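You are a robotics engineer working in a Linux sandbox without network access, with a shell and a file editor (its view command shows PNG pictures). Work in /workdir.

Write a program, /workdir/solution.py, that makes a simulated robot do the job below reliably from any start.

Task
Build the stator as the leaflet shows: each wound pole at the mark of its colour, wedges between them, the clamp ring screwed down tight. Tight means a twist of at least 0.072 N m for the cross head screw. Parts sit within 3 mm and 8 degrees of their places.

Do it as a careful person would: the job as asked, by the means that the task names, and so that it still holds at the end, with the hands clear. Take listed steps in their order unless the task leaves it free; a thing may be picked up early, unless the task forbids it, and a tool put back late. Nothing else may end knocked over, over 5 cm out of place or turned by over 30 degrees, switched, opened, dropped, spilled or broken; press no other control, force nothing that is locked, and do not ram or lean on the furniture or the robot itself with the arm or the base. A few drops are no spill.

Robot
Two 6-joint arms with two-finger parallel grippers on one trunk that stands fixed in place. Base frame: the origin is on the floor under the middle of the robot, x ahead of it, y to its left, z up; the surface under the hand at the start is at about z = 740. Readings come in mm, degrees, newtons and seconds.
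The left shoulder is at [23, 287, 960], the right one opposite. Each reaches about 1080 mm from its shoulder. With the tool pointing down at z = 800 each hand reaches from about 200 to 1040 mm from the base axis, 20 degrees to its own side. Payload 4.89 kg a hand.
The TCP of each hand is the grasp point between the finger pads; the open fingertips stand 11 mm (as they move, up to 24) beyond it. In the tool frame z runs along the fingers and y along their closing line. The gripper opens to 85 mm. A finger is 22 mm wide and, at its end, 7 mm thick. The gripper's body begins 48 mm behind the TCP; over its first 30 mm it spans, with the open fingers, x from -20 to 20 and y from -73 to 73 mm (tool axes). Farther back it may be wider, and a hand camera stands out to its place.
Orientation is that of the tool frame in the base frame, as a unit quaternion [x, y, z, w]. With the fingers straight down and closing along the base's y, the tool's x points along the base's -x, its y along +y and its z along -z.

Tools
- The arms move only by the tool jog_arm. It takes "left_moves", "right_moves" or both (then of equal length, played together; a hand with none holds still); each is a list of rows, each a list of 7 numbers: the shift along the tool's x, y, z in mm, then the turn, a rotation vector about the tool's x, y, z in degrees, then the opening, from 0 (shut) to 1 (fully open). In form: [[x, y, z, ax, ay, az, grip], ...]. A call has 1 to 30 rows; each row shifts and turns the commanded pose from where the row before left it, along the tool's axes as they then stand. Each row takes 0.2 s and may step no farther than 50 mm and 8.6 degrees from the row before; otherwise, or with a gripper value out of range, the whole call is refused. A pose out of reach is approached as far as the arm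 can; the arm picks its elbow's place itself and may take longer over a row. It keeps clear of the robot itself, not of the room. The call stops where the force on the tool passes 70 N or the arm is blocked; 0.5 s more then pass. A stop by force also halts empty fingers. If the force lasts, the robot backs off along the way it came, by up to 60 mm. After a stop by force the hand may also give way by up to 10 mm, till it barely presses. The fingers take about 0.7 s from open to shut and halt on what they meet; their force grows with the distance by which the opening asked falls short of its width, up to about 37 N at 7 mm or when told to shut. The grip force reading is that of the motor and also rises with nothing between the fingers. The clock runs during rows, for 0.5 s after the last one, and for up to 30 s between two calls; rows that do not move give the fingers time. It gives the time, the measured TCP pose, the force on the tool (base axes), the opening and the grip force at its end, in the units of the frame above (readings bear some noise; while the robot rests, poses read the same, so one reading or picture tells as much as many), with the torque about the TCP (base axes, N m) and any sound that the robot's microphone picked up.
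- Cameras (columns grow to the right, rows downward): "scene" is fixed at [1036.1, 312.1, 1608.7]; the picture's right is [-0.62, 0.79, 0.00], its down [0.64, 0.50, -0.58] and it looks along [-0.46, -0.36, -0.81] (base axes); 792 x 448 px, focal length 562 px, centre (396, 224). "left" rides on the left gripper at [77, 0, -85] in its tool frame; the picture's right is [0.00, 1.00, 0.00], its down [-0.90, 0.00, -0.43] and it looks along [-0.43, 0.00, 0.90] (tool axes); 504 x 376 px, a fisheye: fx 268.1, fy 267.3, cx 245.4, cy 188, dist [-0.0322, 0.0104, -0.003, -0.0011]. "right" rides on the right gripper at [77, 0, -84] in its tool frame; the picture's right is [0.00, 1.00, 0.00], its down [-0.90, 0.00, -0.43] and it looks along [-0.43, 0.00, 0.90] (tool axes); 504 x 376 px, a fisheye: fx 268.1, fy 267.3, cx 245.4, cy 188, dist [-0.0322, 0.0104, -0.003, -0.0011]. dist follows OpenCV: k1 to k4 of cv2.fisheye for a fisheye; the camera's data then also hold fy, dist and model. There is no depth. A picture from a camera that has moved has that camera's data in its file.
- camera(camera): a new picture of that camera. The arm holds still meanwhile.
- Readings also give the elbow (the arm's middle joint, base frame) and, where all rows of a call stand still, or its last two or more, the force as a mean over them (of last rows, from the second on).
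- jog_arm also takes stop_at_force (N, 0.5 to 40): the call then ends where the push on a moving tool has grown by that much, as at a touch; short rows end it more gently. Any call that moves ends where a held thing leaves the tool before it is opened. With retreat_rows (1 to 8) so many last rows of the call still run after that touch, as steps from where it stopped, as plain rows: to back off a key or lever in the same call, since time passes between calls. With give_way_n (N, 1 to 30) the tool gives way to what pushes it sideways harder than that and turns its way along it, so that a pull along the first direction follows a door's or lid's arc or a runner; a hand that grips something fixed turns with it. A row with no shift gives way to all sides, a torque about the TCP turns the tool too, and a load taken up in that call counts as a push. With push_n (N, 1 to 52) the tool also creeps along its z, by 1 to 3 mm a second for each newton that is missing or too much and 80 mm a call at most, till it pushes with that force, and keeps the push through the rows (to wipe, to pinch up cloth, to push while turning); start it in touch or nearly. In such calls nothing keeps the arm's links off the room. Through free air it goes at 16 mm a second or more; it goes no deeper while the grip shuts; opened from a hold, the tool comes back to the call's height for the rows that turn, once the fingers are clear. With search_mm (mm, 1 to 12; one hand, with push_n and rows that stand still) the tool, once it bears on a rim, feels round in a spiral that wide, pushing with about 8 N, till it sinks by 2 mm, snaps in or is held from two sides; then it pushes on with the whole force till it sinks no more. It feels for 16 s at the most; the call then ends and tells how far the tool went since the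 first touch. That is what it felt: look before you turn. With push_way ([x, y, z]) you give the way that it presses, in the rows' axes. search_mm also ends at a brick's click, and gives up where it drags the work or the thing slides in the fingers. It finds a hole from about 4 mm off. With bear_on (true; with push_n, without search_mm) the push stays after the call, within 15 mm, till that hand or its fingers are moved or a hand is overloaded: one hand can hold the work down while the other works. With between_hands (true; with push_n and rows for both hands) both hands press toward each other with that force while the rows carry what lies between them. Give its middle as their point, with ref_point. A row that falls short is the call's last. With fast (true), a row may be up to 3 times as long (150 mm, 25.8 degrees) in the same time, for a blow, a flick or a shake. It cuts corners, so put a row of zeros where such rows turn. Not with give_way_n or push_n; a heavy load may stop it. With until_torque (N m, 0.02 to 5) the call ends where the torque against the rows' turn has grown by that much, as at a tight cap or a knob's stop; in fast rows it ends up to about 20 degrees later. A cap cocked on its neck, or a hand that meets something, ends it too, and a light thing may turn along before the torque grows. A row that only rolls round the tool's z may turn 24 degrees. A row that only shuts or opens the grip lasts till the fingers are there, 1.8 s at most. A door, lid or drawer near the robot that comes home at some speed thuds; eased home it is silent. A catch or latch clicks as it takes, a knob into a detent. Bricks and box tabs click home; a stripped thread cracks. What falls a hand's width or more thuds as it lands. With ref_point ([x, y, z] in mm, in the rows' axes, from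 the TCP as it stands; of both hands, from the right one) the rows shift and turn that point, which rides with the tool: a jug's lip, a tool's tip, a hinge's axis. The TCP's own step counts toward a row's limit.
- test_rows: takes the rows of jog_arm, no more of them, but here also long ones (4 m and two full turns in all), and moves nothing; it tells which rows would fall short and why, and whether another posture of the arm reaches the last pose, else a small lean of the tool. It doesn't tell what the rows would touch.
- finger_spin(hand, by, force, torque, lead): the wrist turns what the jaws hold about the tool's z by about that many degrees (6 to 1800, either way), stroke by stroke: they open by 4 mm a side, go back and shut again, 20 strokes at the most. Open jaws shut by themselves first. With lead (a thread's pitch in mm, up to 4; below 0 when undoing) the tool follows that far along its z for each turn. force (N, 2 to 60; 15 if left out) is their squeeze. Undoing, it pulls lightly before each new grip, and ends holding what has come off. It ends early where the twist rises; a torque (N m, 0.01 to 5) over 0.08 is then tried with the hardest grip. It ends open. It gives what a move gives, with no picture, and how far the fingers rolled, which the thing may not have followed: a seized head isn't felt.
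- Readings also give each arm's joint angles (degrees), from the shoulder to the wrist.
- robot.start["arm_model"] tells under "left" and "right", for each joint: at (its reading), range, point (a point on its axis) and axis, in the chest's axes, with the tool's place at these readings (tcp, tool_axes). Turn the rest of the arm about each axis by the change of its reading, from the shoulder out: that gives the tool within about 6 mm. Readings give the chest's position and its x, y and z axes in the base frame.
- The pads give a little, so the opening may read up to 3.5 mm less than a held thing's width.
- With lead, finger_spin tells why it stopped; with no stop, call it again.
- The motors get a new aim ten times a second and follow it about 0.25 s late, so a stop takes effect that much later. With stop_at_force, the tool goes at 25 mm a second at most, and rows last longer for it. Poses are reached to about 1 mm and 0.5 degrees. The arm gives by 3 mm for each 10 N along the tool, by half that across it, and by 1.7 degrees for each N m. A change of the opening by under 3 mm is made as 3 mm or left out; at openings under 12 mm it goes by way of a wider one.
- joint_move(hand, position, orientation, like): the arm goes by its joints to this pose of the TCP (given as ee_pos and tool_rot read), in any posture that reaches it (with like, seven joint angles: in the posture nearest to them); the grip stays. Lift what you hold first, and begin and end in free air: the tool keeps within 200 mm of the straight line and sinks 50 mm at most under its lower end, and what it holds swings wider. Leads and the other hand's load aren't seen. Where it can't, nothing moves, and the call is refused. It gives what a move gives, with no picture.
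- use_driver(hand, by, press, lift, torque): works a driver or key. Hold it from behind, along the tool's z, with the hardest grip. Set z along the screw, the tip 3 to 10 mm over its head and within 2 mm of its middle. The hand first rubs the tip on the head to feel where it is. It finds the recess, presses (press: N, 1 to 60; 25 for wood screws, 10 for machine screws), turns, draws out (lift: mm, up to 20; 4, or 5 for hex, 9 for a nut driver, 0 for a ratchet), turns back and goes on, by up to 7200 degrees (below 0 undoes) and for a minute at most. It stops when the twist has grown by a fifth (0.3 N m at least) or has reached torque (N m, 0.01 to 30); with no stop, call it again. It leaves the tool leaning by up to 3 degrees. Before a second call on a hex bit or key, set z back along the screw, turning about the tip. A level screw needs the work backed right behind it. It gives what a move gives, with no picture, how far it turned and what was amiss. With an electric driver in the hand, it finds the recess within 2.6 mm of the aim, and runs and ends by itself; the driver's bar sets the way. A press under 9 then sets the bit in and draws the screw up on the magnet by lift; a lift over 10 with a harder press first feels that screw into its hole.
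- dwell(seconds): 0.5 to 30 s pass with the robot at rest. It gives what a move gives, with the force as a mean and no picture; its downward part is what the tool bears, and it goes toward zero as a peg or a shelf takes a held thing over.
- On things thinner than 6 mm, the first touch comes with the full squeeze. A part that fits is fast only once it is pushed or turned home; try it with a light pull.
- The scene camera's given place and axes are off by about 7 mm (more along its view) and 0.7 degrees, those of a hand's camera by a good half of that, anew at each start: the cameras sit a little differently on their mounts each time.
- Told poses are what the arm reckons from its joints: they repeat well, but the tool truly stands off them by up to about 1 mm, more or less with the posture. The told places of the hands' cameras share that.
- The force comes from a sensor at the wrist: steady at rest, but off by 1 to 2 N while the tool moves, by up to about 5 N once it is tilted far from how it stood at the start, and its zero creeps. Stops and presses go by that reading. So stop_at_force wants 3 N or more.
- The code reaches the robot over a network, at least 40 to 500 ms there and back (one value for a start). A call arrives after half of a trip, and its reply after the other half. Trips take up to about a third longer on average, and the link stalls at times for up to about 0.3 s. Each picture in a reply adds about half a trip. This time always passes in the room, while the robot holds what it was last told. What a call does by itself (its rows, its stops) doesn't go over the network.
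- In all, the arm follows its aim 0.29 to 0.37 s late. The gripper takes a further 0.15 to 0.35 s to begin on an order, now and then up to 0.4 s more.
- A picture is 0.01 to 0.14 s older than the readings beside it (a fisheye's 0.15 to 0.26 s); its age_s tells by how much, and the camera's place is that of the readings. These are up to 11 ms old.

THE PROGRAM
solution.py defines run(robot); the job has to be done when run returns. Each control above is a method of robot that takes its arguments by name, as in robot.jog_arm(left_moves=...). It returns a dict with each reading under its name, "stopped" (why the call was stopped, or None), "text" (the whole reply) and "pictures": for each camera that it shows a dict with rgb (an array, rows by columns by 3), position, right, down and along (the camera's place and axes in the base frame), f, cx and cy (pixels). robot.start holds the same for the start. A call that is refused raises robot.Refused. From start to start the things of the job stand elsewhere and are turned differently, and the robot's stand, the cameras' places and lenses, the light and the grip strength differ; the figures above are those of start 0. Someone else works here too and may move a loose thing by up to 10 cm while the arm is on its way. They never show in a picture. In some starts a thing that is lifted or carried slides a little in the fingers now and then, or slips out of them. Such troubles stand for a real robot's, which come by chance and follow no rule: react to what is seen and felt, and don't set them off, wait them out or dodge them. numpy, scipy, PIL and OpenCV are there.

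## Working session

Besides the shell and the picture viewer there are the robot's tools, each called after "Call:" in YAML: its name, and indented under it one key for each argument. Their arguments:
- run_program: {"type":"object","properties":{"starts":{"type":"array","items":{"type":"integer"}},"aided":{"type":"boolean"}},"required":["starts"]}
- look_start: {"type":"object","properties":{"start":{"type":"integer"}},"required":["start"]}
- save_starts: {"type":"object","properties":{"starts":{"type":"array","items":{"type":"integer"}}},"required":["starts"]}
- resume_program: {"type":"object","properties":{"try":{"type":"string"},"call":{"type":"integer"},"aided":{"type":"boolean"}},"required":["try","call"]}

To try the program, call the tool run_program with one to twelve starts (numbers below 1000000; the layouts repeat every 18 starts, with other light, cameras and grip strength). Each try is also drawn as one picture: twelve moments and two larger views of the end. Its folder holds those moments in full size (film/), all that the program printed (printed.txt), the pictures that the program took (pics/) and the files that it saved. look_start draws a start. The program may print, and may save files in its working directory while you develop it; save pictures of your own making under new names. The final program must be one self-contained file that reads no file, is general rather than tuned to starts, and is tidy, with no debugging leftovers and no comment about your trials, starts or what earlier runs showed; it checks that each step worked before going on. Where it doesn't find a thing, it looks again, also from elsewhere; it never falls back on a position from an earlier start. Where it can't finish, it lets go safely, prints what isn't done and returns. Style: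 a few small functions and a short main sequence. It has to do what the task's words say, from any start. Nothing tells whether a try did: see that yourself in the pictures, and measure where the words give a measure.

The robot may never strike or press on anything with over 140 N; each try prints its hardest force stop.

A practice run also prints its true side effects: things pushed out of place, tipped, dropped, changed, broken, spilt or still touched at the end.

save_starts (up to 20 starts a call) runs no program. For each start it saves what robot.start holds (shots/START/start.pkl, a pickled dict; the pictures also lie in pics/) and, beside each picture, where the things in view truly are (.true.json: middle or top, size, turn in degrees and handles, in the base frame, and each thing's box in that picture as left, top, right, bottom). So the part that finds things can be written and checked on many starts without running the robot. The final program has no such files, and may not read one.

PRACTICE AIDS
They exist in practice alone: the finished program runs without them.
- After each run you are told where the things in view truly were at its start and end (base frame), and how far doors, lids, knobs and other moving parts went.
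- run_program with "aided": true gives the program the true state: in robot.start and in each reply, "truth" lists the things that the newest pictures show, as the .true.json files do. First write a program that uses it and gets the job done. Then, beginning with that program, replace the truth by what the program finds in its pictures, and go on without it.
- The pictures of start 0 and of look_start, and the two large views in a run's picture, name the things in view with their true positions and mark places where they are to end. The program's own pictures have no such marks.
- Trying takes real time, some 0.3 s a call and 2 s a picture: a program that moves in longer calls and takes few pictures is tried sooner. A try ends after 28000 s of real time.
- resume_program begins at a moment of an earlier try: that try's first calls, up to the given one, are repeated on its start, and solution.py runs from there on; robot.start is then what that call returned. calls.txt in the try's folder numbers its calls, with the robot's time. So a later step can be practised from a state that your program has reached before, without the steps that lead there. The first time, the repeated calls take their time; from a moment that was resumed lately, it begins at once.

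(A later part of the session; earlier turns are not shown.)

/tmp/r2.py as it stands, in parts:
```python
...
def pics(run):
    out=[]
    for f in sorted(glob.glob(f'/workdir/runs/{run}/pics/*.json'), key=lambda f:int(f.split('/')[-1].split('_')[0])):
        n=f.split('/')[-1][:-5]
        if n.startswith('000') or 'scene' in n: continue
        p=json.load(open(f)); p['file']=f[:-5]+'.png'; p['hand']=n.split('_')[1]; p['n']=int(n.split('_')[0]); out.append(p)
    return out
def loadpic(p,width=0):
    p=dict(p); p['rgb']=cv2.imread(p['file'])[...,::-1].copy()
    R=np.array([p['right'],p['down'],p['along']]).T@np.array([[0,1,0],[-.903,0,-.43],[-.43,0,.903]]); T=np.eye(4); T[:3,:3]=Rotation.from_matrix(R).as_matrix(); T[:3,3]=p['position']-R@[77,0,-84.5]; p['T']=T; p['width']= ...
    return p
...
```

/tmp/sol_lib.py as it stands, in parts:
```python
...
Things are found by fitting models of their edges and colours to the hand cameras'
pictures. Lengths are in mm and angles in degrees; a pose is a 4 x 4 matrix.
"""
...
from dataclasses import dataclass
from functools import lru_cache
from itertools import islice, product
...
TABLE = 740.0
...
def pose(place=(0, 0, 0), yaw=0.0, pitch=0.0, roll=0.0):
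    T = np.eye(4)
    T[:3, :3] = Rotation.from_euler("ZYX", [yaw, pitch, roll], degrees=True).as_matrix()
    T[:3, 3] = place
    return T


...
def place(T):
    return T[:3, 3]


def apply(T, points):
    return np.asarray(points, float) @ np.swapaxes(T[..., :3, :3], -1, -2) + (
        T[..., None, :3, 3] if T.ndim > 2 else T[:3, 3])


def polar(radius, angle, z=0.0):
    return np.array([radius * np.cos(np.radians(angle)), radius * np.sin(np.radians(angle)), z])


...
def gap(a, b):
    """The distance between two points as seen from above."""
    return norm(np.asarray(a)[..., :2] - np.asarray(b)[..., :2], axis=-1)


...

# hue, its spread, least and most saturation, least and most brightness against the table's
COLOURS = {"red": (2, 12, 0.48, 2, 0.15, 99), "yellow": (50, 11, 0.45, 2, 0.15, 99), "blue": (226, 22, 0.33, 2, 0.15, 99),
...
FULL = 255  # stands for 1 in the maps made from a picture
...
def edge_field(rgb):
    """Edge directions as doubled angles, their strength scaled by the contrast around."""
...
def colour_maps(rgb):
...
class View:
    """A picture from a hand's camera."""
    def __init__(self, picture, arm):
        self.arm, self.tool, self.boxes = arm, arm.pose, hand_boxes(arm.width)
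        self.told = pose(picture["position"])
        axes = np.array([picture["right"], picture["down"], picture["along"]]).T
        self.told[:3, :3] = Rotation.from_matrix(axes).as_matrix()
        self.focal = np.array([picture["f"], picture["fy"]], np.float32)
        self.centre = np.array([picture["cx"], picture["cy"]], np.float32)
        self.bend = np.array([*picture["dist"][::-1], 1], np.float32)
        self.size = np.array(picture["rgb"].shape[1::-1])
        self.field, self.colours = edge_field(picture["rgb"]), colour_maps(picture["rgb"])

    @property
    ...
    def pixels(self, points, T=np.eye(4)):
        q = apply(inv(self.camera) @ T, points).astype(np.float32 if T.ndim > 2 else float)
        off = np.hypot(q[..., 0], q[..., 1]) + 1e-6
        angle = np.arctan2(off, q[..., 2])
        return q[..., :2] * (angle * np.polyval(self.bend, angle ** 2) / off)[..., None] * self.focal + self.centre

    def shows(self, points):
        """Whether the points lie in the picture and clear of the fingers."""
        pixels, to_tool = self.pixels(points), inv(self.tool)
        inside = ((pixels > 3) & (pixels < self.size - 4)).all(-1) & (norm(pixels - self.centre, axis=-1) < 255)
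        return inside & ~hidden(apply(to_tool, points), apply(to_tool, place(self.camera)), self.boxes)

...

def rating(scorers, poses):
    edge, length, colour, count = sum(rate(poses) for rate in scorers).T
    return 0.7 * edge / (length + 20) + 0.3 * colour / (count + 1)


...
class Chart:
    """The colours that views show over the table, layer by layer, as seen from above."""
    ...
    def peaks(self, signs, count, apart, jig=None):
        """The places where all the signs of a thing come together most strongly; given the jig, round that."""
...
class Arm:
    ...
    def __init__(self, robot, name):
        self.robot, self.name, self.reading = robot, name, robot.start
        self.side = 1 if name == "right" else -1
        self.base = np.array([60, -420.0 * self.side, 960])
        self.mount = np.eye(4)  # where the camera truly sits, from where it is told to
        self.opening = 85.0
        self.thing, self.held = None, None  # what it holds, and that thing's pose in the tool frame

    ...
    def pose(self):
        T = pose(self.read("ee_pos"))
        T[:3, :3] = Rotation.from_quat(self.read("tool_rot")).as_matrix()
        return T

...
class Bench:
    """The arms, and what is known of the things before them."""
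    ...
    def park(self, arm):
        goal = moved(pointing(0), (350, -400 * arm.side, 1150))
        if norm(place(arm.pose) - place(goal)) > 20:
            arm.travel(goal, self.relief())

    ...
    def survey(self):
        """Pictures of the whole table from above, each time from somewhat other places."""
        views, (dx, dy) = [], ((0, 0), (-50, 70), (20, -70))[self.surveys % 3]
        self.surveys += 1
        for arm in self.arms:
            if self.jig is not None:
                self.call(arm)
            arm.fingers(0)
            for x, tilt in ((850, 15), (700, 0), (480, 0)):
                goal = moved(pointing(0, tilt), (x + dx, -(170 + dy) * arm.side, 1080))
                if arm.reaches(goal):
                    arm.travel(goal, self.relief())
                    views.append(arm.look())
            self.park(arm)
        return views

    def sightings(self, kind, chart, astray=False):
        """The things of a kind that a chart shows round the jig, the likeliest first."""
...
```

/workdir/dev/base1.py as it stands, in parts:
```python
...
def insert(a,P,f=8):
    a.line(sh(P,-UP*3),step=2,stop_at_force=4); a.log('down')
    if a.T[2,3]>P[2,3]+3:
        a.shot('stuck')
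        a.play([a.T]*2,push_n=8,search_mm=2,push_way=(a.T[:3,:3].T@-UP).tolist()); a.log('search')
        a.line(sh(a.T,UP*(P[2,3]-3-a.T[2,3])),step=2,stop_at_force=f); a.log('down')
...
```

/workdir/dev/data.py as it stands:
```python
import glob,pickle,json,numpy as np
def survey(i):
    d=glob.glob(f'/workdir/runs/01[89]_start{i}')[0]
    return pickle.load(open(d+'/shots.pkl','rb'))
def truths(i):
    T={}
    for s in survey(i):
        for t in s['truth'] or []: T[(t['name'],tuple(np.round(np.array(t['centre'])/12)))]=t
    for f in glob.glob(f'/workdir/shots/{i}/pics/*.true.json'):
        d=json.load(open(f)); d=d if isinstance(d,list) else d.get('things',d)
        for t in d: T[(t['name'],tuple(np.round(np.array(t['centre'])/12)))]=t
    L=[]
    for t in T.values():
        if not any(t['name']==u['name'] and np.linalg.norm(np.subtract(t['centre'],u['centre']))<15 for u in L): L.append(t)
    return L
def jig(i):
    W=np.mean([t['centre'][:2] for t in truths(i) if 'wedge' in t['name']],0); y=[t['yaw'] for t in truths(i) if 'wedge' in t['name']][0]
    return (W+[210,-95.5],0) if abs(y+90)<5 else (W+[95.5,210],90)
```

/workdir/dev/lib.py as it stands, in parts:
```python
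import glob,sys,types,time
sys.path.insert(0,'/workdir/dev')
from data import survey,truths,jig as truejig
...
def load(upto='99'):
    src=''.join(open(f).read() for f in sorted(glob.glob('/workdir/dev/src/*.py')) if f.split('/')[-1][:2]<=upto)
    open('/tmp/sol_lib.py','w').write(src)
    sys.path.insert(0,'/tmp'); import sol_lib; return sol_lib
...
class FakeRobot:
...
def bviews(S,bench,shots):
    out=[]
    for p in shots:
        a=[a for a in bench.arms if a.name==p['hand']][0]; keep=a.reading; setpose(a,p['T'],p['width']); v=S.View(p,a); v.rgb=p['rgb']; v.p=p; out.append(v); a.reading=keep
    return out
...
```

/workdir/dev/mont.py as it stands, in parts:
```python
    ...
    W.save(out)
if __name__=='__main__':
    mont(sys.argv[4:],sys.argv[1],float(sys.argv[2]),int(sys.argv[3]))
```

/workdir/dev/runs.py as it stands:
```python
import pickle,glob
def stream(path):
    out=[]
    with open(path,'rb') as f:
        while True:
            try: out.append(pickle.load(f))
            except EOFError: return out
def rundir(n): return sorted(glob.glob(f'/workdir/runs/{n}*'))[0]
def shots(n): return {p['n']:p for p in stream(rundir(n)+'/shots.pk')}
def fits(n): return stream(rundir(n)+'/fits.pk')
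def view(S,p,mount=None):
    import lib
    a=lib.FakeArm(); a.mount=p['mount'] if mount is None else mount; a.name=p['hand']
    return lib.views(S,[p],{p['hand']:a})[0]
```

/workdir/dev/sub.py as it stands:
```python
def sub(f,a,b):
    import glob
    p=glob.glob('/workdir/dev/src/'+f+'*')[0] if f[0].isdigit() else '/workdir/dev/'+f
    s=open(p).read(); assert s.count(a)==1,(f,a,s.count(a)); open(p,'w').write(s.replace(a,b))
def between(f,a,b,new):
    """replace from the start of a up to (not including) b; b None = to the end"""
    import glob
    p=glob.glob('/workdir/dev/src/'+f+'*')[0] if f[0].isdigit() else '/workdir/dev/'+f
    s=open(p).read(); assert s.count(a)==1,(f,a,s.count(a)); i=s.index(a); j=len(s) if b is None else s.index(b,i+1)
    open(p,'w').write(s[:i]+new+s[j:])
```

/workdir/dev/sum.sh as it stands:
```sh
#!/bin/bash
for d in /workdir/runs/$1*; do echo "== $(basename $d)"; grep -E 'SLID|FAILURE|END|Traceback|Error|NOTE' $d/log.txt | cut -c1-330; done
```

View /tmp/m.png

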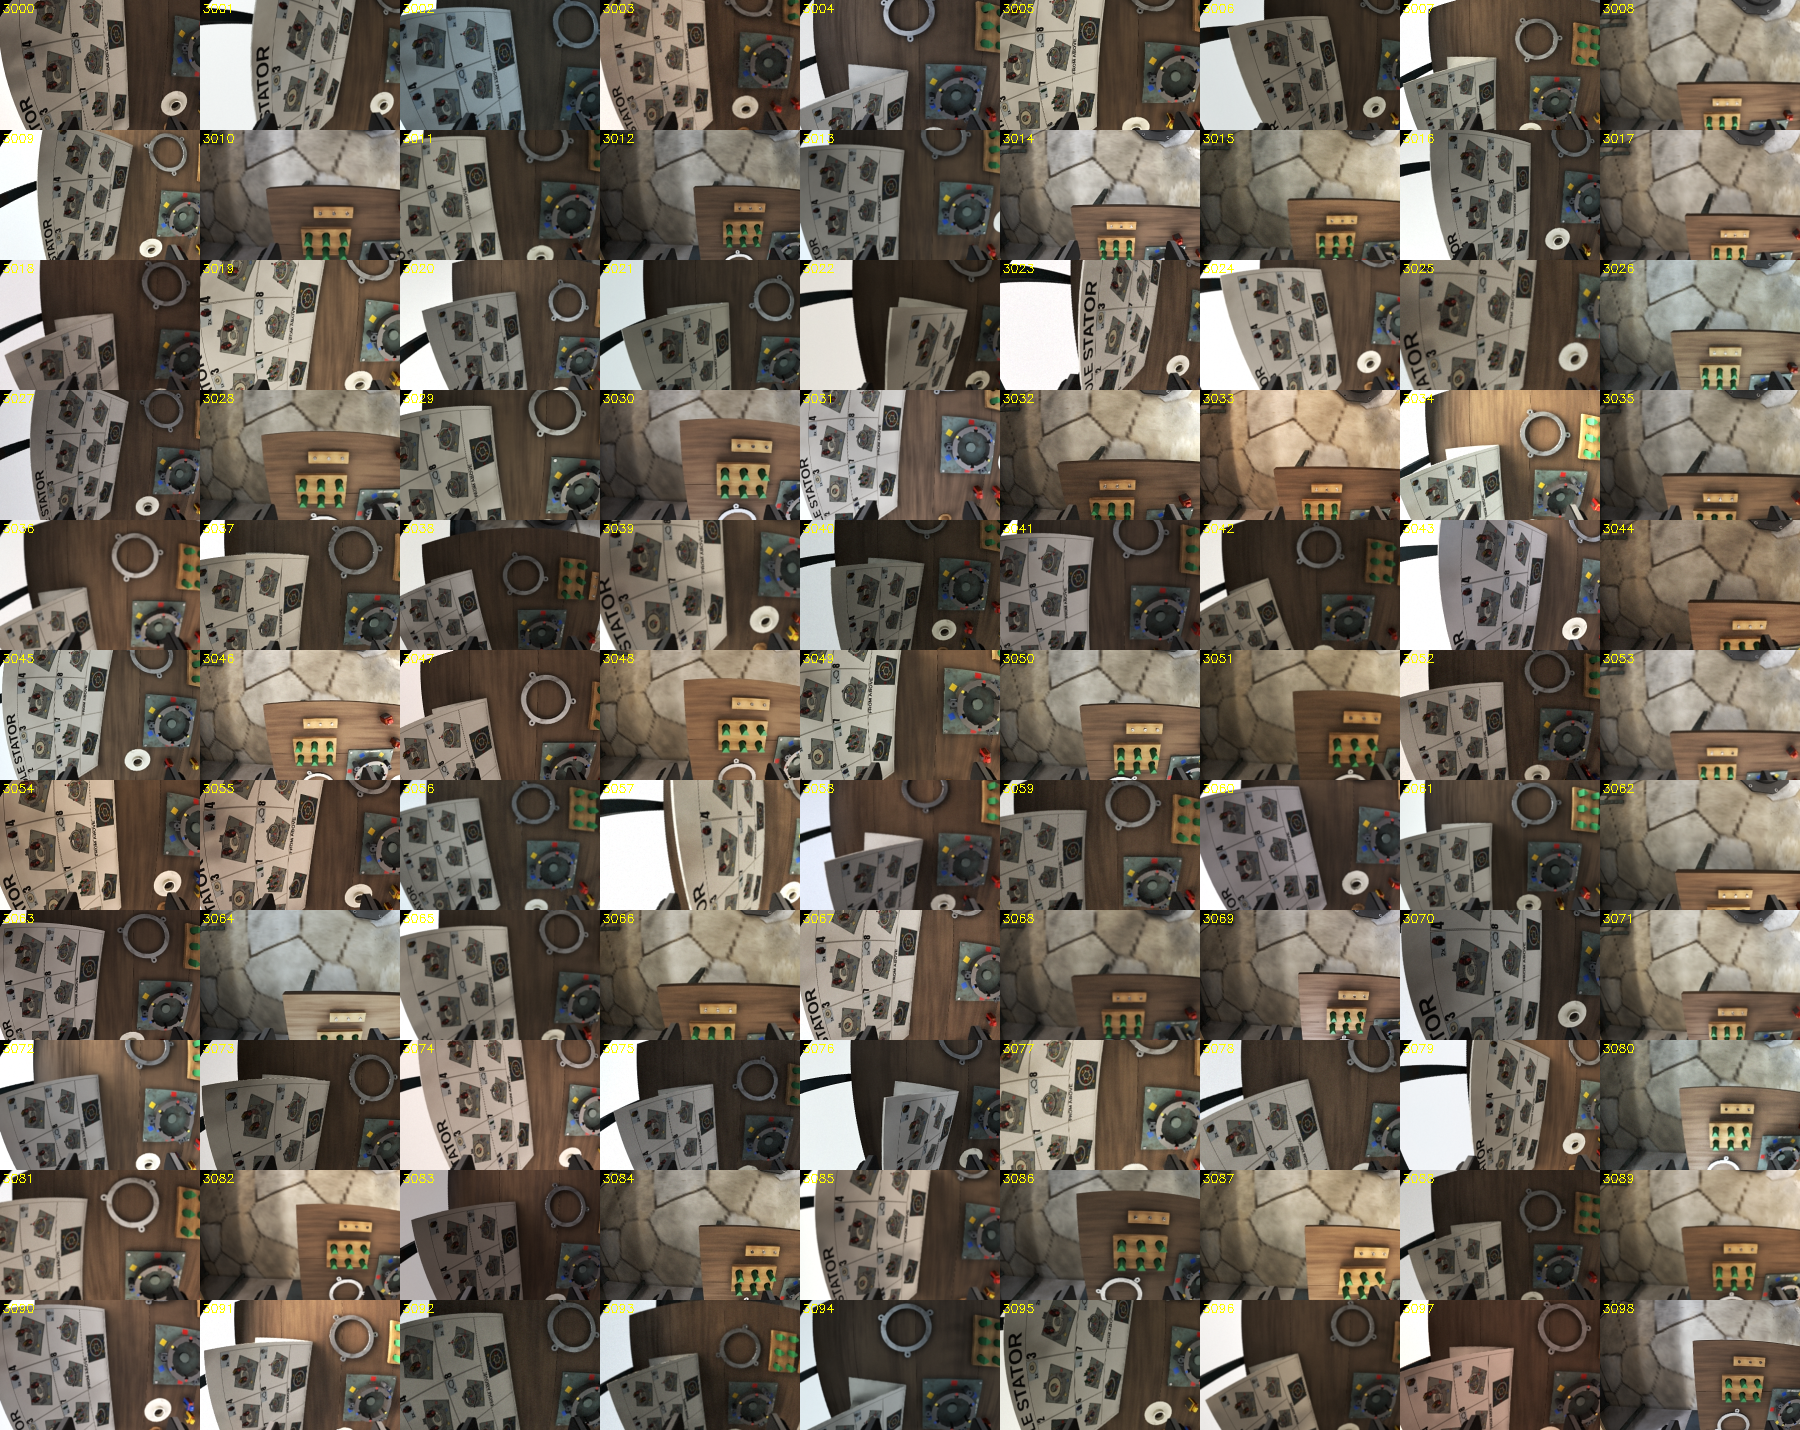

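```bash
cd /workdir; cat > /tmp/s2.py <<'E'
import sys; sys.path.insert(0,'/workdir/dev')
from lib import *
S=load('60'); from sol_lib import *
import pickle,json
def start_views(k):
    st=pickle.load(open(f'/workdir/shots/{k}/start.pkl','rb')); r=FakeRobot(); r.start=st; b=Bench(r); V=[]
    for a in b.arms:
        v=View(st['pictures'][a.name],a); v.rgb=st['pictures'][a.name]['rgb']; V.append(v)
    L=[]
    for f in glob.glob(f'/workdir/shots/{k}/pics/*.true.json'):
        d=json.load(open(f)); d=d if isinstance(d,list) else d.get('things',d)
        for t in d:
            if not any(t['name']==u['name'] and norm(np.subtract(t['centre'],u['centre']))<15 for u in L): L.append(t)
    W=[t for t in L if 'wedge' in t['name']]; c=np.mean([t['centre'][:2] for t in W],0); y=W[0]['yaw']
    jig=pose((*(c+[210,-95.5]),740),0) if abs(y+90)<5 else pose((*(c+[95.5,210]),740),90)
    return b,V,L,jig,len(W)
def col(v,P):
    P=np.array(P,float).reshape(-1,3); P=P[v.shows(P)]
    if len(P)<2: return np.full(3,np.nan)
    u=v.pixels(P).round().astype(int); return np.median(v.rgb[u[:,1],u[:,0]],0)
if __name__=='__main__':
  R=[]
  for k in range(3000,3100):
    b,V,L,jig,n=start_views(k)
    for v in V:
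        def ring(name,r,z): return [np.r_[t['centre'][:2],0]+polar(r,a,z) for t in L if name in t['name'] for a in range(0,360,20)]
        d=dict(table=col(v,[apply(jig,polar(r,a)) for r in (115,135,155,175) for a in range(0,360,10)]),
          pine=col(v,ring('cross head',8,749)),disc=col(v,ring('disc',36,742)),
          rim=col(v,[apply(jig,polar(61,a+30+e,48)) for a in range(0,360,60) for e in (-10,0,10)]),
          plate=col(v,[apply(jig,polar(105,a+e,8)) for a in range(45,360,90) for e in (-5,0,5)]),
          green=col(v,ring('wedge',1,790)),red=col(v,ring('red wound',1,793)),yellow=col(v,ring('yellow wound',1,793)),blue=col(v,ring('blue wound',1,793)),
          box=col(v,[(x,y,740) for x in range(650,950,10) for y in range(-250,250,10)]))
        R.append((k,v.arm.name,d))
  pickle.dump(R,open('/tmp/colstats.pkl','wb'))
E
OMP_NUM_THREADS=1 python3 /tmp/s2.py; cat > /tmp/s3.py <<'E'
import pickle,numpy as np,cv2
R=pickle.load(open('/tmp/colstats.pkl','rb'))
def hsv(c): return cv2.cvtColor(np.float32(c)[None]+1,cv2.COLOR_RGB2HSV)[0]
A={n:np.array([d[n] for _,_,d in R]) for n in R[0][2]}
def rep(B):
    for n,c in B.items():
        ok=~np.isnan(c).any(1)&~np.isnan(B['table']).any(1); h=hsv(c[ok]); h[:,0]=(h[:,0]+60)%360-60; h[:,2]/=B['table'][ok].max(1)
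        print(f'{n:7}',ok.sum(),*[np.percentile(h[:,i],[1,5,50,95,99]).round(2 if i else 0).tolist() for i in range(3)])
rep(A); t=A['table']; tm=np.nanmedian(t/t.sum(1,keepdims=True),0); print(tm, np.nanpercentile(t.max(1),[1,5,50,95,99]))
for ref in ('table',):
    g=tm/(A[ref]/A[ref].sum(1,keepdims=True)); print(ref, np.nanpercentile(g/g[:,1:2],[1,5,50,95,99],axis=0).round(2).T.tolist()); rep({n:c*g for n,c in A.items()})
E
python3 /tmp/s3.py
```

```text
table   200 [22.0, 23.0, 28.0, 32.0, 38.0] [0.21, 0.26, 0.37, 0.45, 0.48] [1.01, 1.01, 1.01, 1.02, 1.02]
pine    173 [26.0, 28.0, 34.0, 40.0, 46.0] [0.29, 0.33, 0.47, 0.54, 0.57] [1.32, 1.46, 1.9, 2.38, 2.53]
disc    180 [0.0, 26.0, 46.0, 146.0, 214.0] [0.0, 0.0, 0.07, 0.18, 0.23] [1.49, 1.61, 2.54, 3.42, 3.59]
rim     192 [-37.0, -5.0, 32.0, 231.0, 280.0] [0.01, 0.01, 0.08, 0.19, 0.24] [0.7, 1.02, 1.34, 1.78, 2.01]
plate   200 [40.0, 56.0, 142.0, 185.0, 200.0] [0.04, 0.05, 0.1, 0.17, 0.23] [0.95, 1.01, 1.2, 1.37, 1.48]
green   188 [49.0, 105.0, 133.0, 141.0, 144.0] [0.36, 0.4, 0.53, 0.61, 0.64] [0.54, 0.66, 1.19, 1.91, 2.43]
red     188 [1.0, 2.0, 5.0, 16.0, 20.0] [0.32, 0.45, 0.69, 0.85, 0.9] [0.87, 1.18, 2.0, 2.92, 3.18]
yellow  160 [28.0, 39.0, 48.0, 59.0, 60.0] [0.27, 0.35, 0.67, 0.87, 0.9] [0.84, 1.25, 2.2, 3.4, 3.82]
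blue    122 [-33.0, 17.0, 225.0, 246.0, 279.0] [0.11, 0.14, 0.5, 0.74, 0.84] [0.8, 0.96, 1.65, 2.59, 2.75]
box     200 [20.0, 22.0, 27.0, 33.0, 40.0] [0.2, 0.26, 0.37, 0.45, 0.48] [0.95, 0.98, 1.08, 1.27, 1.43]
[0.41140383 0.32944266 0.25950072] [ 47.99  51.    94.   157.15 167.05]
table [[0.87, 0.92, 1.0, 1.08, 1.14], [1.0, 1.0, 1.0, 1.0, 1.0], [0.88, 0.92, 1.0, 1.07, 1.11]]
table   200 [28.0, 28.0, 28.0, 28.0, 28.0] [0.36, 0.36, 0.37, 0.37, 0.37] [1.01, 1.01, 1.01, 1.02, 1.02]
pine    173 [27.0, 28.0, 34.0, 41.0, 52.0] [0.31, 0.35, 0.47, 0.54, 0.55] [1.32, 1.46, 1.9, 2.38, 2.53]
disc    180 [-10.0, 20.0, 45.0, 196.0, 220.0] [0.01, 0.02, 0.08, 0.18, 0.24] [1.53, 1.67, 2.54, 3.37, 3.52]
rim     192 [-31.0, 8.0, 29.0, 111.0, 225.0] [0.02, 0.02, 0.07, 0.13, 0.17] [0.7, 1.01, 1.33, 1.78, 1.96]
plate   200 [48.0, 87.0, 140.0, 165.0, 173.0] [0.04, 0.05, 0.09, 0.14, 0.16] [0.96, 1.02, 1.2, 1.31, 1.36]
green   188 [51.0, 108.0, 133.0, 139.0, 142.0] [0.33, 0.41, 0.53, 0.6, 0.63] [0.54, 0.65, 1.2, 1.94, 2.41]
red     188 [1.0, 2.0, 5.0, 16.0, 21.0] [0.3, 0.42, 0.69, 0.85, 0.9] [0.87, 1.18, 2.0, 2.92, 3.18]
yellow  160 [31.0, 39.0, 48.0, 61.0, 67.0] [0.21, 0.35, 0.66, 0.87, 0.91] [0.84, 1.25, 2.2, 3.41, 3.82]
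blue    122 [-20.0, 37.0, 226.0, 267.0, 292.0] [0.1, 0.15, 0.51, 0.75, 0.83] [0.81, 0.93, 1.72, 2.51, 2.75]
box     200 [23.0, 24.0, 27.0, 31.0, 32.0] [0.28, 0.32, 0.37, 0.4, 0.41] [0.95, 0.98, 1.08, 1.27, 1.43]
```

```bash
cd /workdir; cat > /tmp/s4.py <<'E'
import sys; sys.path.insert(0,'/workdir/dev'); sys.path.insert(0,'/tmp')
from r2 import *
from s2 import col
for run in ('037_start2009','037_start2005'):
    P=pics(run); b=Bench(FakeRobot()); jig=pose((865,10,740),90) if '2009' in run else pose((660,-115,740))
    for p in P[:14]+P[14:60:4]:
        v=bviews(S,b,[loadpic(p)])[0]
        print(p['n'],p['hand'],'mean',v.rgb.mean().round(),'plate',col(v,[apply(jig,polar(105,a+e,8)) for a in range(45,360,90) for e in (-5,0,5)]),'table',col(v,[apply(jig,polar(r,a)) for r in (115,135,155,175) for a in range(0,360,10)]),'body',np.median(v.rgb[-25:-5,120:160].reshape(-1,3),0))
E
OMP_NUM_THREADS=1 python3 /tmp/s4.py
```

```text
3 left mean 106.0 plate [124.5 139.5 135.5] table [108.  88.  74.] body [166. 164. 166.]
6 left mean 114.0 plate [147.  158.5 156. ] table [122.   98.   83.5] body [175. 173. 175.]
8 left mean 117.0 plate [178. 186. 183.] table [152. 127. 109.] body [166. 165. 166.]
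13 right mean 106.0 plate [136.5 165.  166.5] table [112.5  95.5  82. ] body [64.  70.5 76. ]
15 right mean 99.0 plate [118.  135.5 138. ] table [106.5  91.   77. ] body [60.5 66.5 70.5]
18 right mean 110.0 plate [118. 143. 146.] table [118. 102.  88.] body [26.  28.5 29.5]
23 left mean 120.0 plate [166. 182. 176.] table [162. 133. 105.] body [44. 43. 42.]
27 left mean 122.0 plate [188. 201. 197.] table [166. 137. 113.] body [217.5 217.  218. ]
30 left mean 110.0 plate [133.  150.5 147. ] table [121.5  96.5  78. ] body [15. 14. 14.]
38 right mean 113.0 plate [148.5 178.  181.5] table [138.5 121.  101.5] body [26. 26. 27.]
42 right mean 93.0 plate [119. 143. 146.] table [101.  87.  74.] body [35.  37.5 39. ]
46 right mean 138.0 plate [171.5 198.  201.5] table [163. 146. 120.] body [ 98.  104.  109.5]
55 left mean 101.0 plate [138.  139.5 135.5] table [116.  93.  76.] body [44.5 46.  37. ]
65 left mean 119.0 plate [182.  195.  191.5] table [150.  121.  105.5] body [160. 151. 145.]
70 left mean 123.0 plate [189.  200.5 195.5] table [156. 132. 109.] body [165. 155. 150.]
105 left mean 116.0 plate [149.  165.5 162. ] table [140.5 115.   91. ] body [42.5 42.  42. ]
161 left mean 116.0 plate [154.  168.  164.5] table [144. 125. 100.] body [20. 19. 19.]
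213 left mean 123.0 plate [196. 210. 207.] table [171.5 145.  118.5] body [227. 226. 227.]
258 left mean 89.0 plate [141. 152. 149.] table [115.  91.  73.] body [29. 29. 29.]
305 right mean 113.0 plate [146.5 173.5 176. ] table [126.5 109.   93. ] body [61. 64. 66.]
352 right mean 96.0 plate [131. 157. 136.] table [111.  99.  80.] body [45. 47. 48.]
381 left mean 128.0 plate [nan nan nan] table [207.5 180.  155.5] body [103.5 101.  103. ]
407 left mean 95.0 plate [155. 169. 163.] table [123. 105.  84.] body [198. 197. 199.]
440 right mean 115.0 plate [145.5 161.  165.5] table [123.  108.   93.5] body [45. 47. 49.]
462 right mean 98.0 plate [129.  155.  156.5] table [113.5  96.5  83. ] body [74.5 82.5 87. ]
473 right mean 112.0 plate [118.  143.  144.5] table [117. 100.  84.] body [34. 35. 36.]
3 left mean 104.0 plate [112.  126.5 122.5] table [95. 72. 60.] body [26. 24. 23.]
6 left mean 112.0 plate [106.5 113.5 108.5] table [98. 78. 64.] body [23. 21. 20.]
8 left mean 111.0 plate [120. 132. 128.] table [103.  82.  68.] body [25. 23. 22.]
13 right mean 87.0 plate [nan nan nan] table [83.5 61.5 50. ] body [13. 11. 10.]
16 right mean 89.0 plate [101. 103.  96.] table [89. 66. 53.] body [11.  9.  8.]
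18 right mean 75.0 plate [87. 91. 85.] table [76. 57. 46.] body [8. 7. 6.]
24 left mean 100.0 plate [135. 146. 140.] table [121.   93.5  75. ] body [38. 36. 36.]
28 left mean 91.0 plate [119.  128.5 122. ] table [108.   84.   67.5] body [39. 37. 37.]
32 left mean 101.0 plate [138.  150.5 141.5] table [128. 101.  81.] body [43. 40. 38.]
38 right mean 66.0 plate [100.  102.5  97. ] table [83. 62. 48.] body [37. 34. 34.]
43 right mean 89.0 plate [126. 127. 121.] table [113.  85.  67.] body [26.5 23.  21. ]
45 right mean 91.0 plate [145. 150. 143.] table [120.  88.  69.] body [41. 36. 34.]
50 right mean 102.0 plate [123.5 130.  123.5] table [108.  82.  65.] body [39. 34. 32.]
59 right mean 99.0 plate [136. 141. 135.] table [113.5  84.5  67. ] body [66.  58.5 50. ]
78 right mean 84.0 plate [127.  133.5 127. ] table [109.  80.  63.] body [88.5 36.5 18. ]
129 left mean 106.0 plate [nan nan nan] table [125.  97.  78.] body [168. 135. 107.]
186 left mean 92.0 plate [nan nan nan] table [nan nan nan] body [159. 104.  87.]
231 right mean 88.0 plate [nan nan nan] table [117.  87.  70.] body [40. 36. 34.]
274 left mean 90.0 plate [118.  131.  125.5] table [110.  86.  69.] body [26. 24. 25.]
299 left mean 94.0 plate [135.5 135.  131.5] table [115.  90.  70.] body [23. 22. 21.]
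350 right mean 77.0 plate [122.5 125.5 120.5] table [108.  81.  65.] body [74. 68. 68.]
395 right mean 88.0 plate [131.  132.5 124. ] table [115.  85.  67.] body [30. 26. 25.]
436 right mean 71.0 plate [132. 139. 129.] table [112.5  82.   61.5] body [56.  46.5 41.5]
471 right mean 73.0 plate [108. 114. 106.] table [101.  75.  59.] body [27. 24. 22.]
515 right mean 83.0 plate [125.5 120.  124. ] table [109.   79.5  63. ] body [26. 23. 22.]
539 right mean 85.0 plate [128.  129.5 122. ] table [109.5  80.   62.5] body [81. 72. 67.]
```

```bash
cd /workdir/dev; cp -r src /tmp/src_before_wb; cat > /tmp/p2.py <<'E'
import sys; sys.path.insert(0,'/workdir/dev')
from sub import *
sub('10','from functools import lru_cache','from functools import cached_property, lru_cache')
sub('30','''        self.field, self.colours = edge_field(picture["rgb"]), colour_maps(picture["rgb"])
''','''        self.rgb, self.field = picture["rgb"], edge_field(picture["rgb"])

    @cached_property
    def colours(self):
        return colour_maps(self.rgb * self.arm.gains)
''')
sub('30','''def rating(scorers, poses):''','''def white_balance(views):
    """Gains that give the table's top, which fills most of the ground before the robot, its own colour."""
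    points = np.array(list(product(range(650, 950, 10), range(-250, 250, 10), [TABLE])))
    colours = np.vstack([view.rgb[tuple(view.pixels(points[view.shows(points)]).astype(int).T[::-1])] for view in views])
    gains = WALNUT / np.median(colours, 0)
    return gains / gains.mean()


def rating(scorers, poses):''')
sub('20','''# hue, its spread''','''WALNUT = np.array([100, 79, 63])  # the table's colour
# hue, its spread''')
sub('40','''        self.opening = 85.0
''','''        self.gains = np.ones(3)  # that undo the camera's colour cast
        self.opening = 85.0
''')
sub('60','''            self.park(arm)
        return views

    def sightings''','''            arm.gains = white_balance([view for view in views if view.arm is arm])
            self.park(arm)
        return views

    def sightings''')
E
python3 /tmp/p2.py; cat > /tmp/s5.py <<'E'
import sys; sys.path.insert(0,'/workdir/dev'); sys.path.insert(0,'/tmp')
from s2 import *
import sol_lib
rows=[]
for k in range(3000,3100):
    b,V,L,jig,n=start_views(k)
    for v in V:
        v.arm.gains=white_balance([v]); rgb=cv2.GaussianBlur(np.float32(v.rgb*v.arm.gains),(0,0),0.6); ch=rgb[...,0]-rgb[...,2]
        hsv=cv2.cvtColor(rgb+1,cv2.COLOR_RGB2HSV)
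        for t in L:
            if 'cross head' in t['name']:
                c=np.r_[t['centre'][:2],760]
                if not v.shows(np.array([c+polar(14,a) for a in range(0,360,45)])).all(): continue
                d=norm(place(v.camera)-c); u=v.pixels(c).round().astype(int); r=max(2,int(8*268/d)); w=np.s_[u[1]-r:u[1]+r+1,u[0]-r:u[0]+r+1]
                rows.append((k,d,ch[w].min(),np.percentile(ch[w],80),hsv[w][...,1].min(),np.percentile(hsv[w][...,1],80),v,u))
A=np.array([r[:6] for r in rows]); 
for lo,hi in ((0,480),(480,600),(600,1000)):
    a=A[(A[:,1]>lo)&(A[:,1]<hi)]; print(len(a),'ratio',np.percentile(a[:,2]/a[:,3],[5,50,95,99]).round(2),'smin',np.percentile(a[:,4],[5,50,95,99]).round(2),'spine',np.percentile(a[:,5],[1,5,50,95]).round(2),'sratio',np.percentile(a[:,4]/a[:,5],[5,50,95,99]).round(2))
near=[r for r in rows if r[1]<520]; seen=set(); ims=[]
for key in (lambda r:r[5], lambda r:-r[2]/r[3], lambda r:-r[4]):
  n=0
  for r in sorted(near,key=key):
    if (r[0]) in seen: continue
    seen.add(r[0]); v,u=r[6:]; M=np.array([[3,0,-(u[0]-35)*3],[0,3,-(u[1]-35)*3]],float)
    im=cv2.warpAffine(np.clip(v.rgb*v.arm.gains,0,255).astype(np.uint8),M,(210,210),flags=cv2.INTER_CUBIC); cv2.putText(im,str(r[0]),(2,12),0,.4,(0,255,255)); ims.append(im); n+=1
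    if n==7: break
cv2.imwrite('/tmp/m.png',np.vstack([np.hstack(ims[i:i+7]) for i in (0,7,14)])[...,::-1])
E
OMP_NUM_THREADS=1 python3 /tmp/s5.py
```

```text
181 ratio [0.04 0.15 0.35 0.41] smin [0.03 0.1  0.24 0.36] spine [0.33 0.37 0.47 0.54] sratio [0.06 0.22 0.55 0.73]
102 ratio [0.25 0.38 0.57 0.62] smin [0.1  0.19 0.32 0.46] spine [0.35 0.4  0.48 0.55] sratio [0.23 0.4  0.64 0.84]
17 ratio [0.11 0.39 0.51 0.52] smin [0.1  0.18 0.26 0.27] spine [0.31 0.34 0.45 0.51] sratio [0.31 0.41 0.55 0.58]
```

View /tmp/m.png

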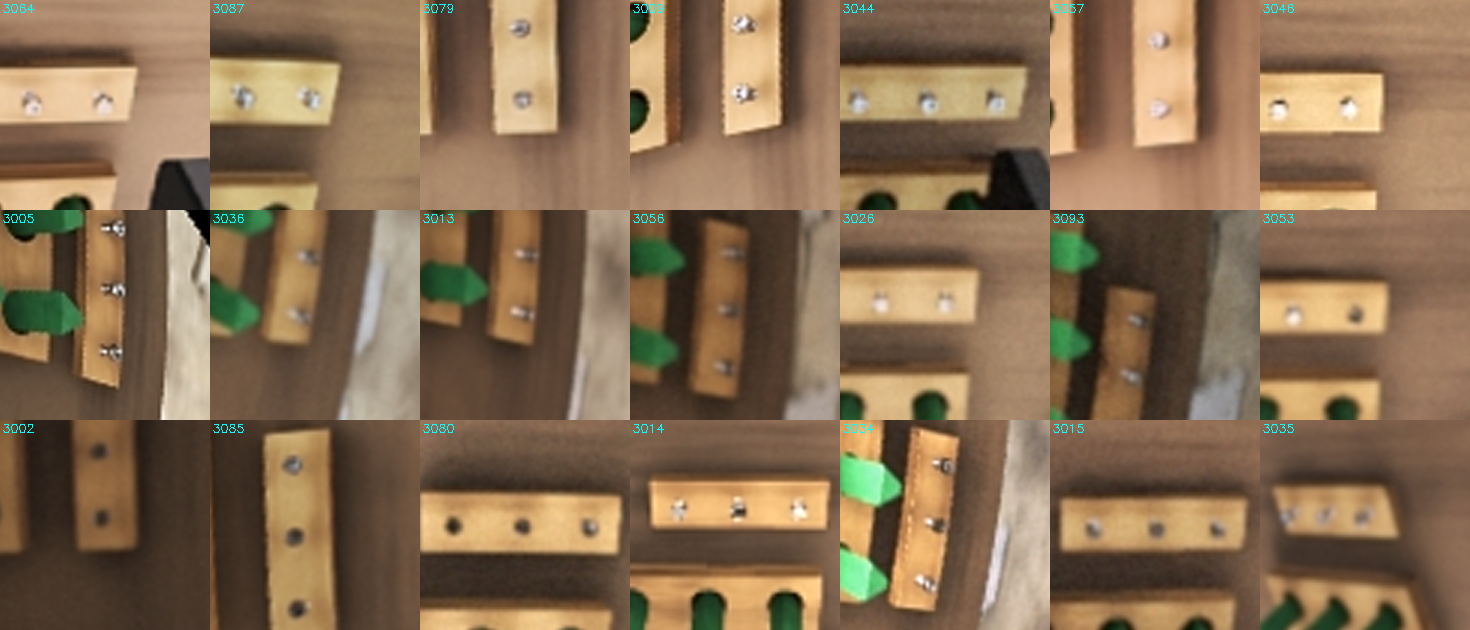

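```bash
cd /workdir/dev; cat > /tmp/s6.py <<'E'
import sys; sys.path.insert(0,'/workdir/dev'); sys.path.insert(0,'/tmp')
from s2 import *
import collections
D=collections.defaultdict(list)
for k in range(3000,3100):
    b,V,L,jig,n=start_views(k)
    for v in V:
        v.arm.gains=white_balance([v]); rgb=cv2.GaussianBlur(np.float32(v.rgb*v.arm.gains),(0,0),0.6)
        h,s,val=cv2.split(cv2.cvtColor(rgb+1,cv2.COLOR_RGB2HSV)); ch=s*val; brown=(abs(h-25)<12)&(s>0.25)&(val>20)
        F=np.dstack([(h+60)%360-60,s,val/np.median(val[brown]),ch/np.median(ch[brown])])
        def add(name,P):
            P=np.array(P,float).reshape(-1,3); P=P[v.shows(P)&(norm(P-place(v.camera),axis=1)<560)]
            if len(P)>2: u=v.pixels(P).round().astype(int); D[name].append(np.median(F[u[:,1],u[:,0]],0))
        def ring(name,r,z,c=None): return [np.r_[t['centre'][:2],0]+polar(r,a,z) for t in L if name in t['name'] for a in range(0,360,20)]
        add('pine',ring('cross head',9,749)); add('disc',ring('disc',36,742)); add('green',ring('wedge',1,790)); add('rim',[apply(jig,polar(61,a+30+e,48)) for a in range(0,360,60) for e in (-10,0,10)])
        for t in L:
            if 'ring' in t['name']: add('inring',[np.r_[t['centre'][:2],0]+polar(15,a,740) for a in range(0,360,20)])
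            if 'leaflet' in t['name']: add('leaflet',[np.array(t['centre'])+polar(r,a,0) for a in range(0,360,20) for r in (10,30)])
        for q in ((-60,115),(-110,0),(0,-112),(-290,0),(-290,100),(-200,240),(-100,230),(0,250)):
            add('table%s'%(q,),[apply(jig,np.r_[q,0]+polar(8,a)) for a in range(0,360,40)])
for n,a in D.items():
    a=np.array(a); print(f'{n:16}',len(a),*[np.percentile(a[:,i],[1,5,50,95,99]).round(2 if i else 0).tolist() for i in range(4)])
E
OMP_NUM_THREADS=1 python3 /tmp/s6.py
```

```text
pine             142 [26.0, 27.0, 32.0, 38.0, 41.0] [0.33, 0.36, 0.48, 0.55, 0.56] [1.3, 1.42, 1.71, 2.18, 2.4] [1.29, 1.43, 2.23, 3.01, 3.28]
disc             80 [-20.0, 24.0, 40.0, 181.0, 218.0] [0.01, 0.02, 0.1, 0.2, 0.23] [1.45, 1.74, 2.73, 3.34, 3.5] [0.07, 0.12, 0.72, 1.49, 1.86]
green            164 [49.0, 105.0, 133.0, 140.0, 141.0] [0.37, 0.41, 0.52, 0.59, 0.62] [0.54, 0.59, 1.18, 1.78, 2.15] [0.79, 0.88, 1.62, 2.41, 2.98]
rim              185 [-12.0, 0.0, 22.0, 37.0, 51.0] [0.02, 0.03, 0.07, 0.13, 0.19] [0.6, 0.89, 1.26, 1.61, 1.81] [0.05, 0.09, 0.23, 0.44, 0.54]
table(-60, 115)  169 [22.0, 24.0, 26.0, 28.0, 29.0] [0.34, 0.36, 0.38, 0.41, 0.43] [0.77, 0.88, 1.03, 1.19, 1.24] [0.72, 0.94, 1.07, 1.24, 1.29]
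table(-110, 0)   151 [22.0, 24.0, 26.0, 28.0, 29.0] [0.28, 0.31, 0.37, 0.42, 0.46] [0.64, 0.76, 0.94, 1.1, 1.2] [0.56, 0.74, 0.93, 1.07, 1.14]
table(0, -112)   74 [21.0, 25.0, 27.0, 30.0, 49.0] [0.06, 0.23, 0.37, 0.43, 0.47] [0.5, 0.65, 0.85, 1.22, 1.52] [0.17, 0.45, 0.81, 1.0, 1.15]
table(-100, 230) 147 [24.0, 24.0, 26.0, 28.0, 29.0] [0.35, 0.37, 0.39, 0.42, 0.45] [0.96, 1.0, 1.1, 1.29, 1.37] [1.01, 1.06, 1.17, 1.37, 1.47]
table(0, 250)    139 [23.0, 24.0, 26.0, 28.0, 29.0] [0.31, 0.36, 0.39, 0.41, 0.44] [0.7, 0.8, 1.01, 1.21, 1.29] [0.76, 0.82, 1.06, 1.27, 1.36]
inring           92 [22.0, 23.0, 26.0, 29.0, 30.0] [0.26, 0.28, 0.38, 0.43, 0.46] [0.83, 0.85, 1.03, 1.23, 1.4] [0.76, 0.8, 1.0, 1.19, 1.29]
table(-290, 0)   92 [21.0, 23.0, 26.0, 28.0, 53.0] [0.06, 0.28, 0.37, 0.44, 0.46] [0.64, 0.71, 0.91, 1.31, 1.82] [0.26, 0.59, 0.88, 1.1, 1.32]
table(-290, 100) 107 [23.0, 24.0, 28.0, 46.0, 122.0] [0.32, 0.36, 0.43, 0.52, 0.54] [0.66, 0.73, 0.99, 1.36, 1.51] [0.7, 0.79, 1.07, 1.64, 1.83]
table(-200, 240) 116 [23.0, 24.0, 26.0, 28.0, 29.0] [0.36, 0.37, 0.39, 0.43, 0.44] [0.83, 0.91, 1.03, 1.23, 1.34] [0.89, 0.98, 1.1, 1.28, 1.44]
leaflet          2 [25.0, 26.0, 40.0, 53.0, 55.0] [0.09, 0.1, 0.21, 0.31, 0.32] [1.4, 1.41, 1.51, 1.61, 1.61] [0.32, 0.35, 0.68, 1.0, 1.03]
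```

```bash
cd /workdir/dev; cat > /tmp/p3.py <<'E'
import sys; sys.path.insert(0,'/workdir/dev')
from sub import *
between('20','WALNUT','def circle','''WALNUT = np.array([100, 79, 63])  # the table's colour

# Each colour's bounds. Brightness and chroma count against the table's, and richness is the chroma against that around.
COLOURS = {"red": dict(hue=(-10, 14), saturation=(0.48, 9)),
           "yellow": dict(hue=(39, 65), saturation=(0.45, 9)),
           "blue": dict(hue=(204, 248), saturation=(0.33, 9)),
           "green": dict(hue=(105, 165), saturation=(0.3, 9)),
           "wood": dict(hue=(13, 39), saturation=(0.23, 0.72)),
           "pine": dict(hue=(20, 58), saturation=(0.25, 0.8), brightness=(1.25, 99), chroma=(1.35, 99)),
           "grey": dict(saturation=(-9, 0.23), brightness=(0.25, 99)),
           "steel": dict(richness=(-9, 0.62)),
           "dark": dict(saturation=(-9, 0.42), brightness=(-9, 0.75))}
BLUR = dict(hue=6, saturation=0.1, brightness=0.5, chroma=0.6, richness=0.3)  # of those bounds


''')
between('30','def colour_maps','def sample','''def colour_maps(rgb):
    """How well each pixel suits each of the colours."""
    image = cv2.GaussianBlur(rgb.astype(np.float32), (0, 0), 0.6)
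    hue, saturation, value = cv2.split(cv2.cvtColor(image + 1, cv2.COLOR_RGB2HSV))
    chroma, brown = saturation * value, (abs(hue - 25) < 12) & (saturation > 0.25) & (value > 20)
    table = (np.median(value[brown]), np.median(chroma[brown])) if brown.sum() > 500 else (80, 30)
    around = cv2.morphologyEx(chroma, cv2.MORPH_CLOSE, np.ones((21, 21)))
    traits = dict(hue=(hue + 60) % 360 - 60, saturation=saturation, brightness=value / table[0],
                  chroma=chroma / table[1], richness=chroma / (around + 1))
    margins = (np.min([np.minimum(traits[trait] - low, high - traits[trait]) / BLUR[trait]
                       for trait, (low, high) in bounds.items()], 0) for bounds in COLOURS.values())
    return [(np.clip(0.5 + margin, 0, 1) * FULL).astype(np.uint8) for margin in margins]


''')
E
python3 /tmp/p3.py; cat > /tmp/data2.py <<'E'
# cases: (name, bench, views, truths, jig); from start pictures and from the surveys of runs
import sys; sys.path.insert(0,'/workdir/dev'); sys.path.insert(0,'/tmp')
from s2 import *
import runs, os, cv2, itertools
def run_pics(d,n=12):
    if os.path.exists(d+'/shots.pk'):
        out=[]
        with open(d+'/shots.pk','rb') as f:
            for _ in range(n):
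                try: out.append(pickle.load(f))
                except EOFError: break
        return out
def run_case(d,n=6):
    P=run_pics(d,12)
    if not P or 'survey' not in P[0]['tag'] or not P[0]['truth']: return None
    b=Bench(FakeRobot()); V=bviews(S,b,P[:n]); L=[]
    for a in b.arms: a.gains=white_balance([v for v in V[:6] if v.arm is a]); a.mount=np.eye(4)
    for p in P:
        for t in p['truth'] or []:
            if not any(t['name']==u['name'] and norm(np.subtract(t['centre'],u['centre']))<15 for u in L): L.append(t)
    m=[l for l in open(d+'/log.txt') if 'CAL' in l][0].split('CAL')[1]; xyz=eval(m[:m.index(']')+1]); yaw=float(m[m.index(']')+1:].split()[0])
    for a in b.arms: a.mount=[p['mount'] for p in P if p['hand']==a.name][-1]
    return d.split('/')[-1],b,V,L,pose(xyz,yaw)
def run_dirs():
    seen={}
    for d in sorted(glob.glob('/workdir/runs/0[2-9]*')):
        if os.path.exists(d+'/shots.pk') and os.path.exists(d+'/log.txt') and any('CAL' in l for l in itertools.islice(open(d+'/log.txt'),80)): seen[d.split('start')[1]]=d
    return list(seen.values())
def start_case(k):
    b,V,L,jig,n=start_views(k)
    for v in V: v.arm.gains=white_balance([v])
    return str(k),b,V,L,jig
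def cases(which):
    if 's' in which:
        for k in range(3000,3100): yield start_case(k)
    if 'r' in which:
        for d in run_dirs():
            c=run_case(d)
            if c: yield c
E
cat > /tmp/s7.py <<'E'
from data2 import *
import collections
VAR={'old':[("steel", 18, 0, 4), ("all pine", 9, 8, 14), ("pine", 9, 20, 30)],
 'a':[("steel", 18, 0, 4), ("pine", 9, 8, 14), ("pine", 9, 20, 30)],
 'b':[("steel", 18, 0, 4), ("pine", 9, 8, 14), ("pine", 9, 8, 14), ("no steel", 9, 9, 15)],
 'c':[("steel", 18, 0, 4), ("pine", 9, 8, 14), ("pine", 9, 8, 14), ("pine", 9, 20, 30),("no green", 20, 0, 20)],
 'd':[("steel", 15, 0, 4), ("pine", 9, 8, 14), ("pine", 9, 8, 14), ("no green", 20, 0, 20)],
 'e':[("steel", 15, 0, 4), ("pine", 9, 8, 14), ("no steel", 9, 9, 15), ("no green", 20, 0, 20)],
}
res=collections.defaultdict(list)
for name,b,V,L,jig in cases(sys.argv[1]):
    ch=Chart(V); T=[np.array(t['centre']) for t in L if 'cross head' in t['name']]
    vis=[c for c in T if any(v.shows(np.array([c+polar(14,a) for a in range(0,360,45)])).all() and norm(place(v.camera)-c)<520 for v in V)]
    for n,sg in VAR.items():
        pk=ch.peaks(sg,8,16,jig)
        for c in vis:
            r=[i for i,p in enumerate(pk) if gap(p,c)<9]; res[n].append((r[0] if r else 9,name))
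for n,r in res.items(): print(n,np.bincount([x[0] for x in r],minlength=10),sorted({x[1] for x in r if x[0]>5}))
E
cd /tmp; time OMP_NUM_THREADS=1 python3 s7.py s & OMP_NUM_THREADS=1 python3 /tmp/s7.py r > /tmp/o2.txt; wait; cat /tmp/o2.txt
```

```text
old [54 40 21 13 16  8  2  3  0 21] ['3000', '3003', '3005', '3009', '3013', '3014', '3017', '3020', '3036', '3039', '3040', '3042', '3044', '3049', '3057', '3061', '3064', '3079', '3085', '3088']
a [25 19 11 12 10 12 12  5  0 72] ['3000', '3002', '3003', '3005', '3007', '3008', '3009', '3010', '3011', '3013', '3014', '3015', '3017', '3018', '3019', '3020', '3021', '3022', '3025', '3026', '3027', '3030', '3031', '3032', '3034', '3036', '3037', '3038', '3039', '3040', '3042', '3043', '3044', '3045', '3046', '3047', '3048', '3049', '3051', '3052', '3053', '3054', '3056', '3057', '3058', '3059', '3061', '3062', '3064', '3069', '3070', '3072', '3073', '3074', '3076', '3078', '3079', '3080', '3083', '3084', '3085', '3086', '3087', '3088', '3089', '3090', '3091', '3093', '3095', '3096', '3097', '3098', '3099']
b [60 62 41  7  2  0  0  0  0  6] ['3014', '3036', '3049', '3085']
c [63 47 25 11  7  8  3  0  0 14] ['3000', '3005', '3014', '3017', '3020', '3036', '3040', '3044', '3047', '3049', '3057', '3074', '3085', '3088']
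d [56 54 48 10  1  2  2  1  0  4] ['3005', '3017', '3049', '3057', '3085']
e [60 48 56  8  1  0  0  0  0  5] ['3014', '3041', '3049', '3085']
old [19  9  5  8  2  6  0  0  0  2] ['031_start1019']
a [ 3  5  7  3  3  4  2  6  0 18] ['021_start1', '021_start4', '026_start5', '027_start0', '027_start10', '027_start11', '027_start12', '027_start3', '027_start7', '027_start8', '028_start13', '028_start15', '028_start2', '028_start6', '028_start9', '031_start1019', '031_start1021', '031_start1022', '031_start1023']
b [17 18 14  0  0  0  0  0  0  2] ['031_start1019']
c [21 20  7  1  0  0  0  0  0  2] ['031_start1019']
d [19 17 13  0  0  0  0  0  0  2] ['031_start1019']
e [18 15 16  0  0  0  0  0  0  2] ['031_start1019']
real	1m16.656s
user	1m14.747s
sys	0m1.414s
```

```bash
cd /tmp; cat > /tmp/s8.py <<'E'
from data2 import *
sg=[("steel", 15, 0, 4), ("pine", 9, 8, 14), ("no steel", 9, 9, 15), ("no green", 20, 0, 20)]
ims=[]
for c in [start_case(k) for k in (3014,3041,3049,3085)]+[run_case('/workdir/runs/031_start1019')]:
    name,b,V,L,jig=c; ch=Chart(V); T=[np.array(t['centre']) for t in L if 'cross head' in t['name']]
    print(name,[t[:2].tolist() for t in T],[p[:2].tolist() for p in ch.peaks(sg,6,16,jig)])
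    v=min([v for v in V if v.shows(T[0][None])[0]],key=lambda v:norm(place(v.camera)-T[0])); u=v.pixels(np.mean(T,0)); M=np.array([[3,0,-(u[0]-45)*3],[0,3,-(u[1]-45)*3]],float)
    ims.append(np.vstack([cv2.warpAffine(im,M,(270,270),flags=cv2.INTER_CUBIC) for im in (np.clip(v.rgb*v.arm.gains,0,255).astype(np.uint8),np.dstack([v.colours[list(COLOURS).index(k)] for k in ('steel','pine','wood')]))]))
cv2.imwrite('/tmp/m.png',np.hstack(ims)[...,::-1])
E
OMP_NUM_THREADS=1 python3 s8.py
```

```text
3014 [[675.0, -244.0], [675.0, -280.0]] [[670.0, -244.0], [666.0, -280.0], [666.0, -316.0], [986.0, 192.0], [762.0, -276.0], [662.0, -336.0]]
3041 [[506.0, 75.0], [470.0, 75.0]] [[470.0, 84.0], [506.0, 80.0], [434.0, 84.0], [1002.0, -264.0], [374.0, -56.0], [1010.0, -280.0]]
3049 [[506.0, 75.0], [470.0, 75.0]] [[498.0, 64.0], [994.0, -156.0], [454.0, -4.0], [934.0, -160.0], [446.0, -52.0], [450.0, -20.0]]
3085 [[506.0, 75.0], [470.0, 75.0]] [[438.0, 64.0], [474.0, 64.0], [510.0, 64.0], [1002.0, -152.0], [418.0, 64.0], [1018.0, -168.0]]
031_start1019 [[675.0, -144.0], [675.0, -180.0]] [[670.0, -152.0], [670.0, -188.0], [670.0, -224.0], [946.0, 312.0], [910.0, 288.0], [674.0, -208.0]]
```

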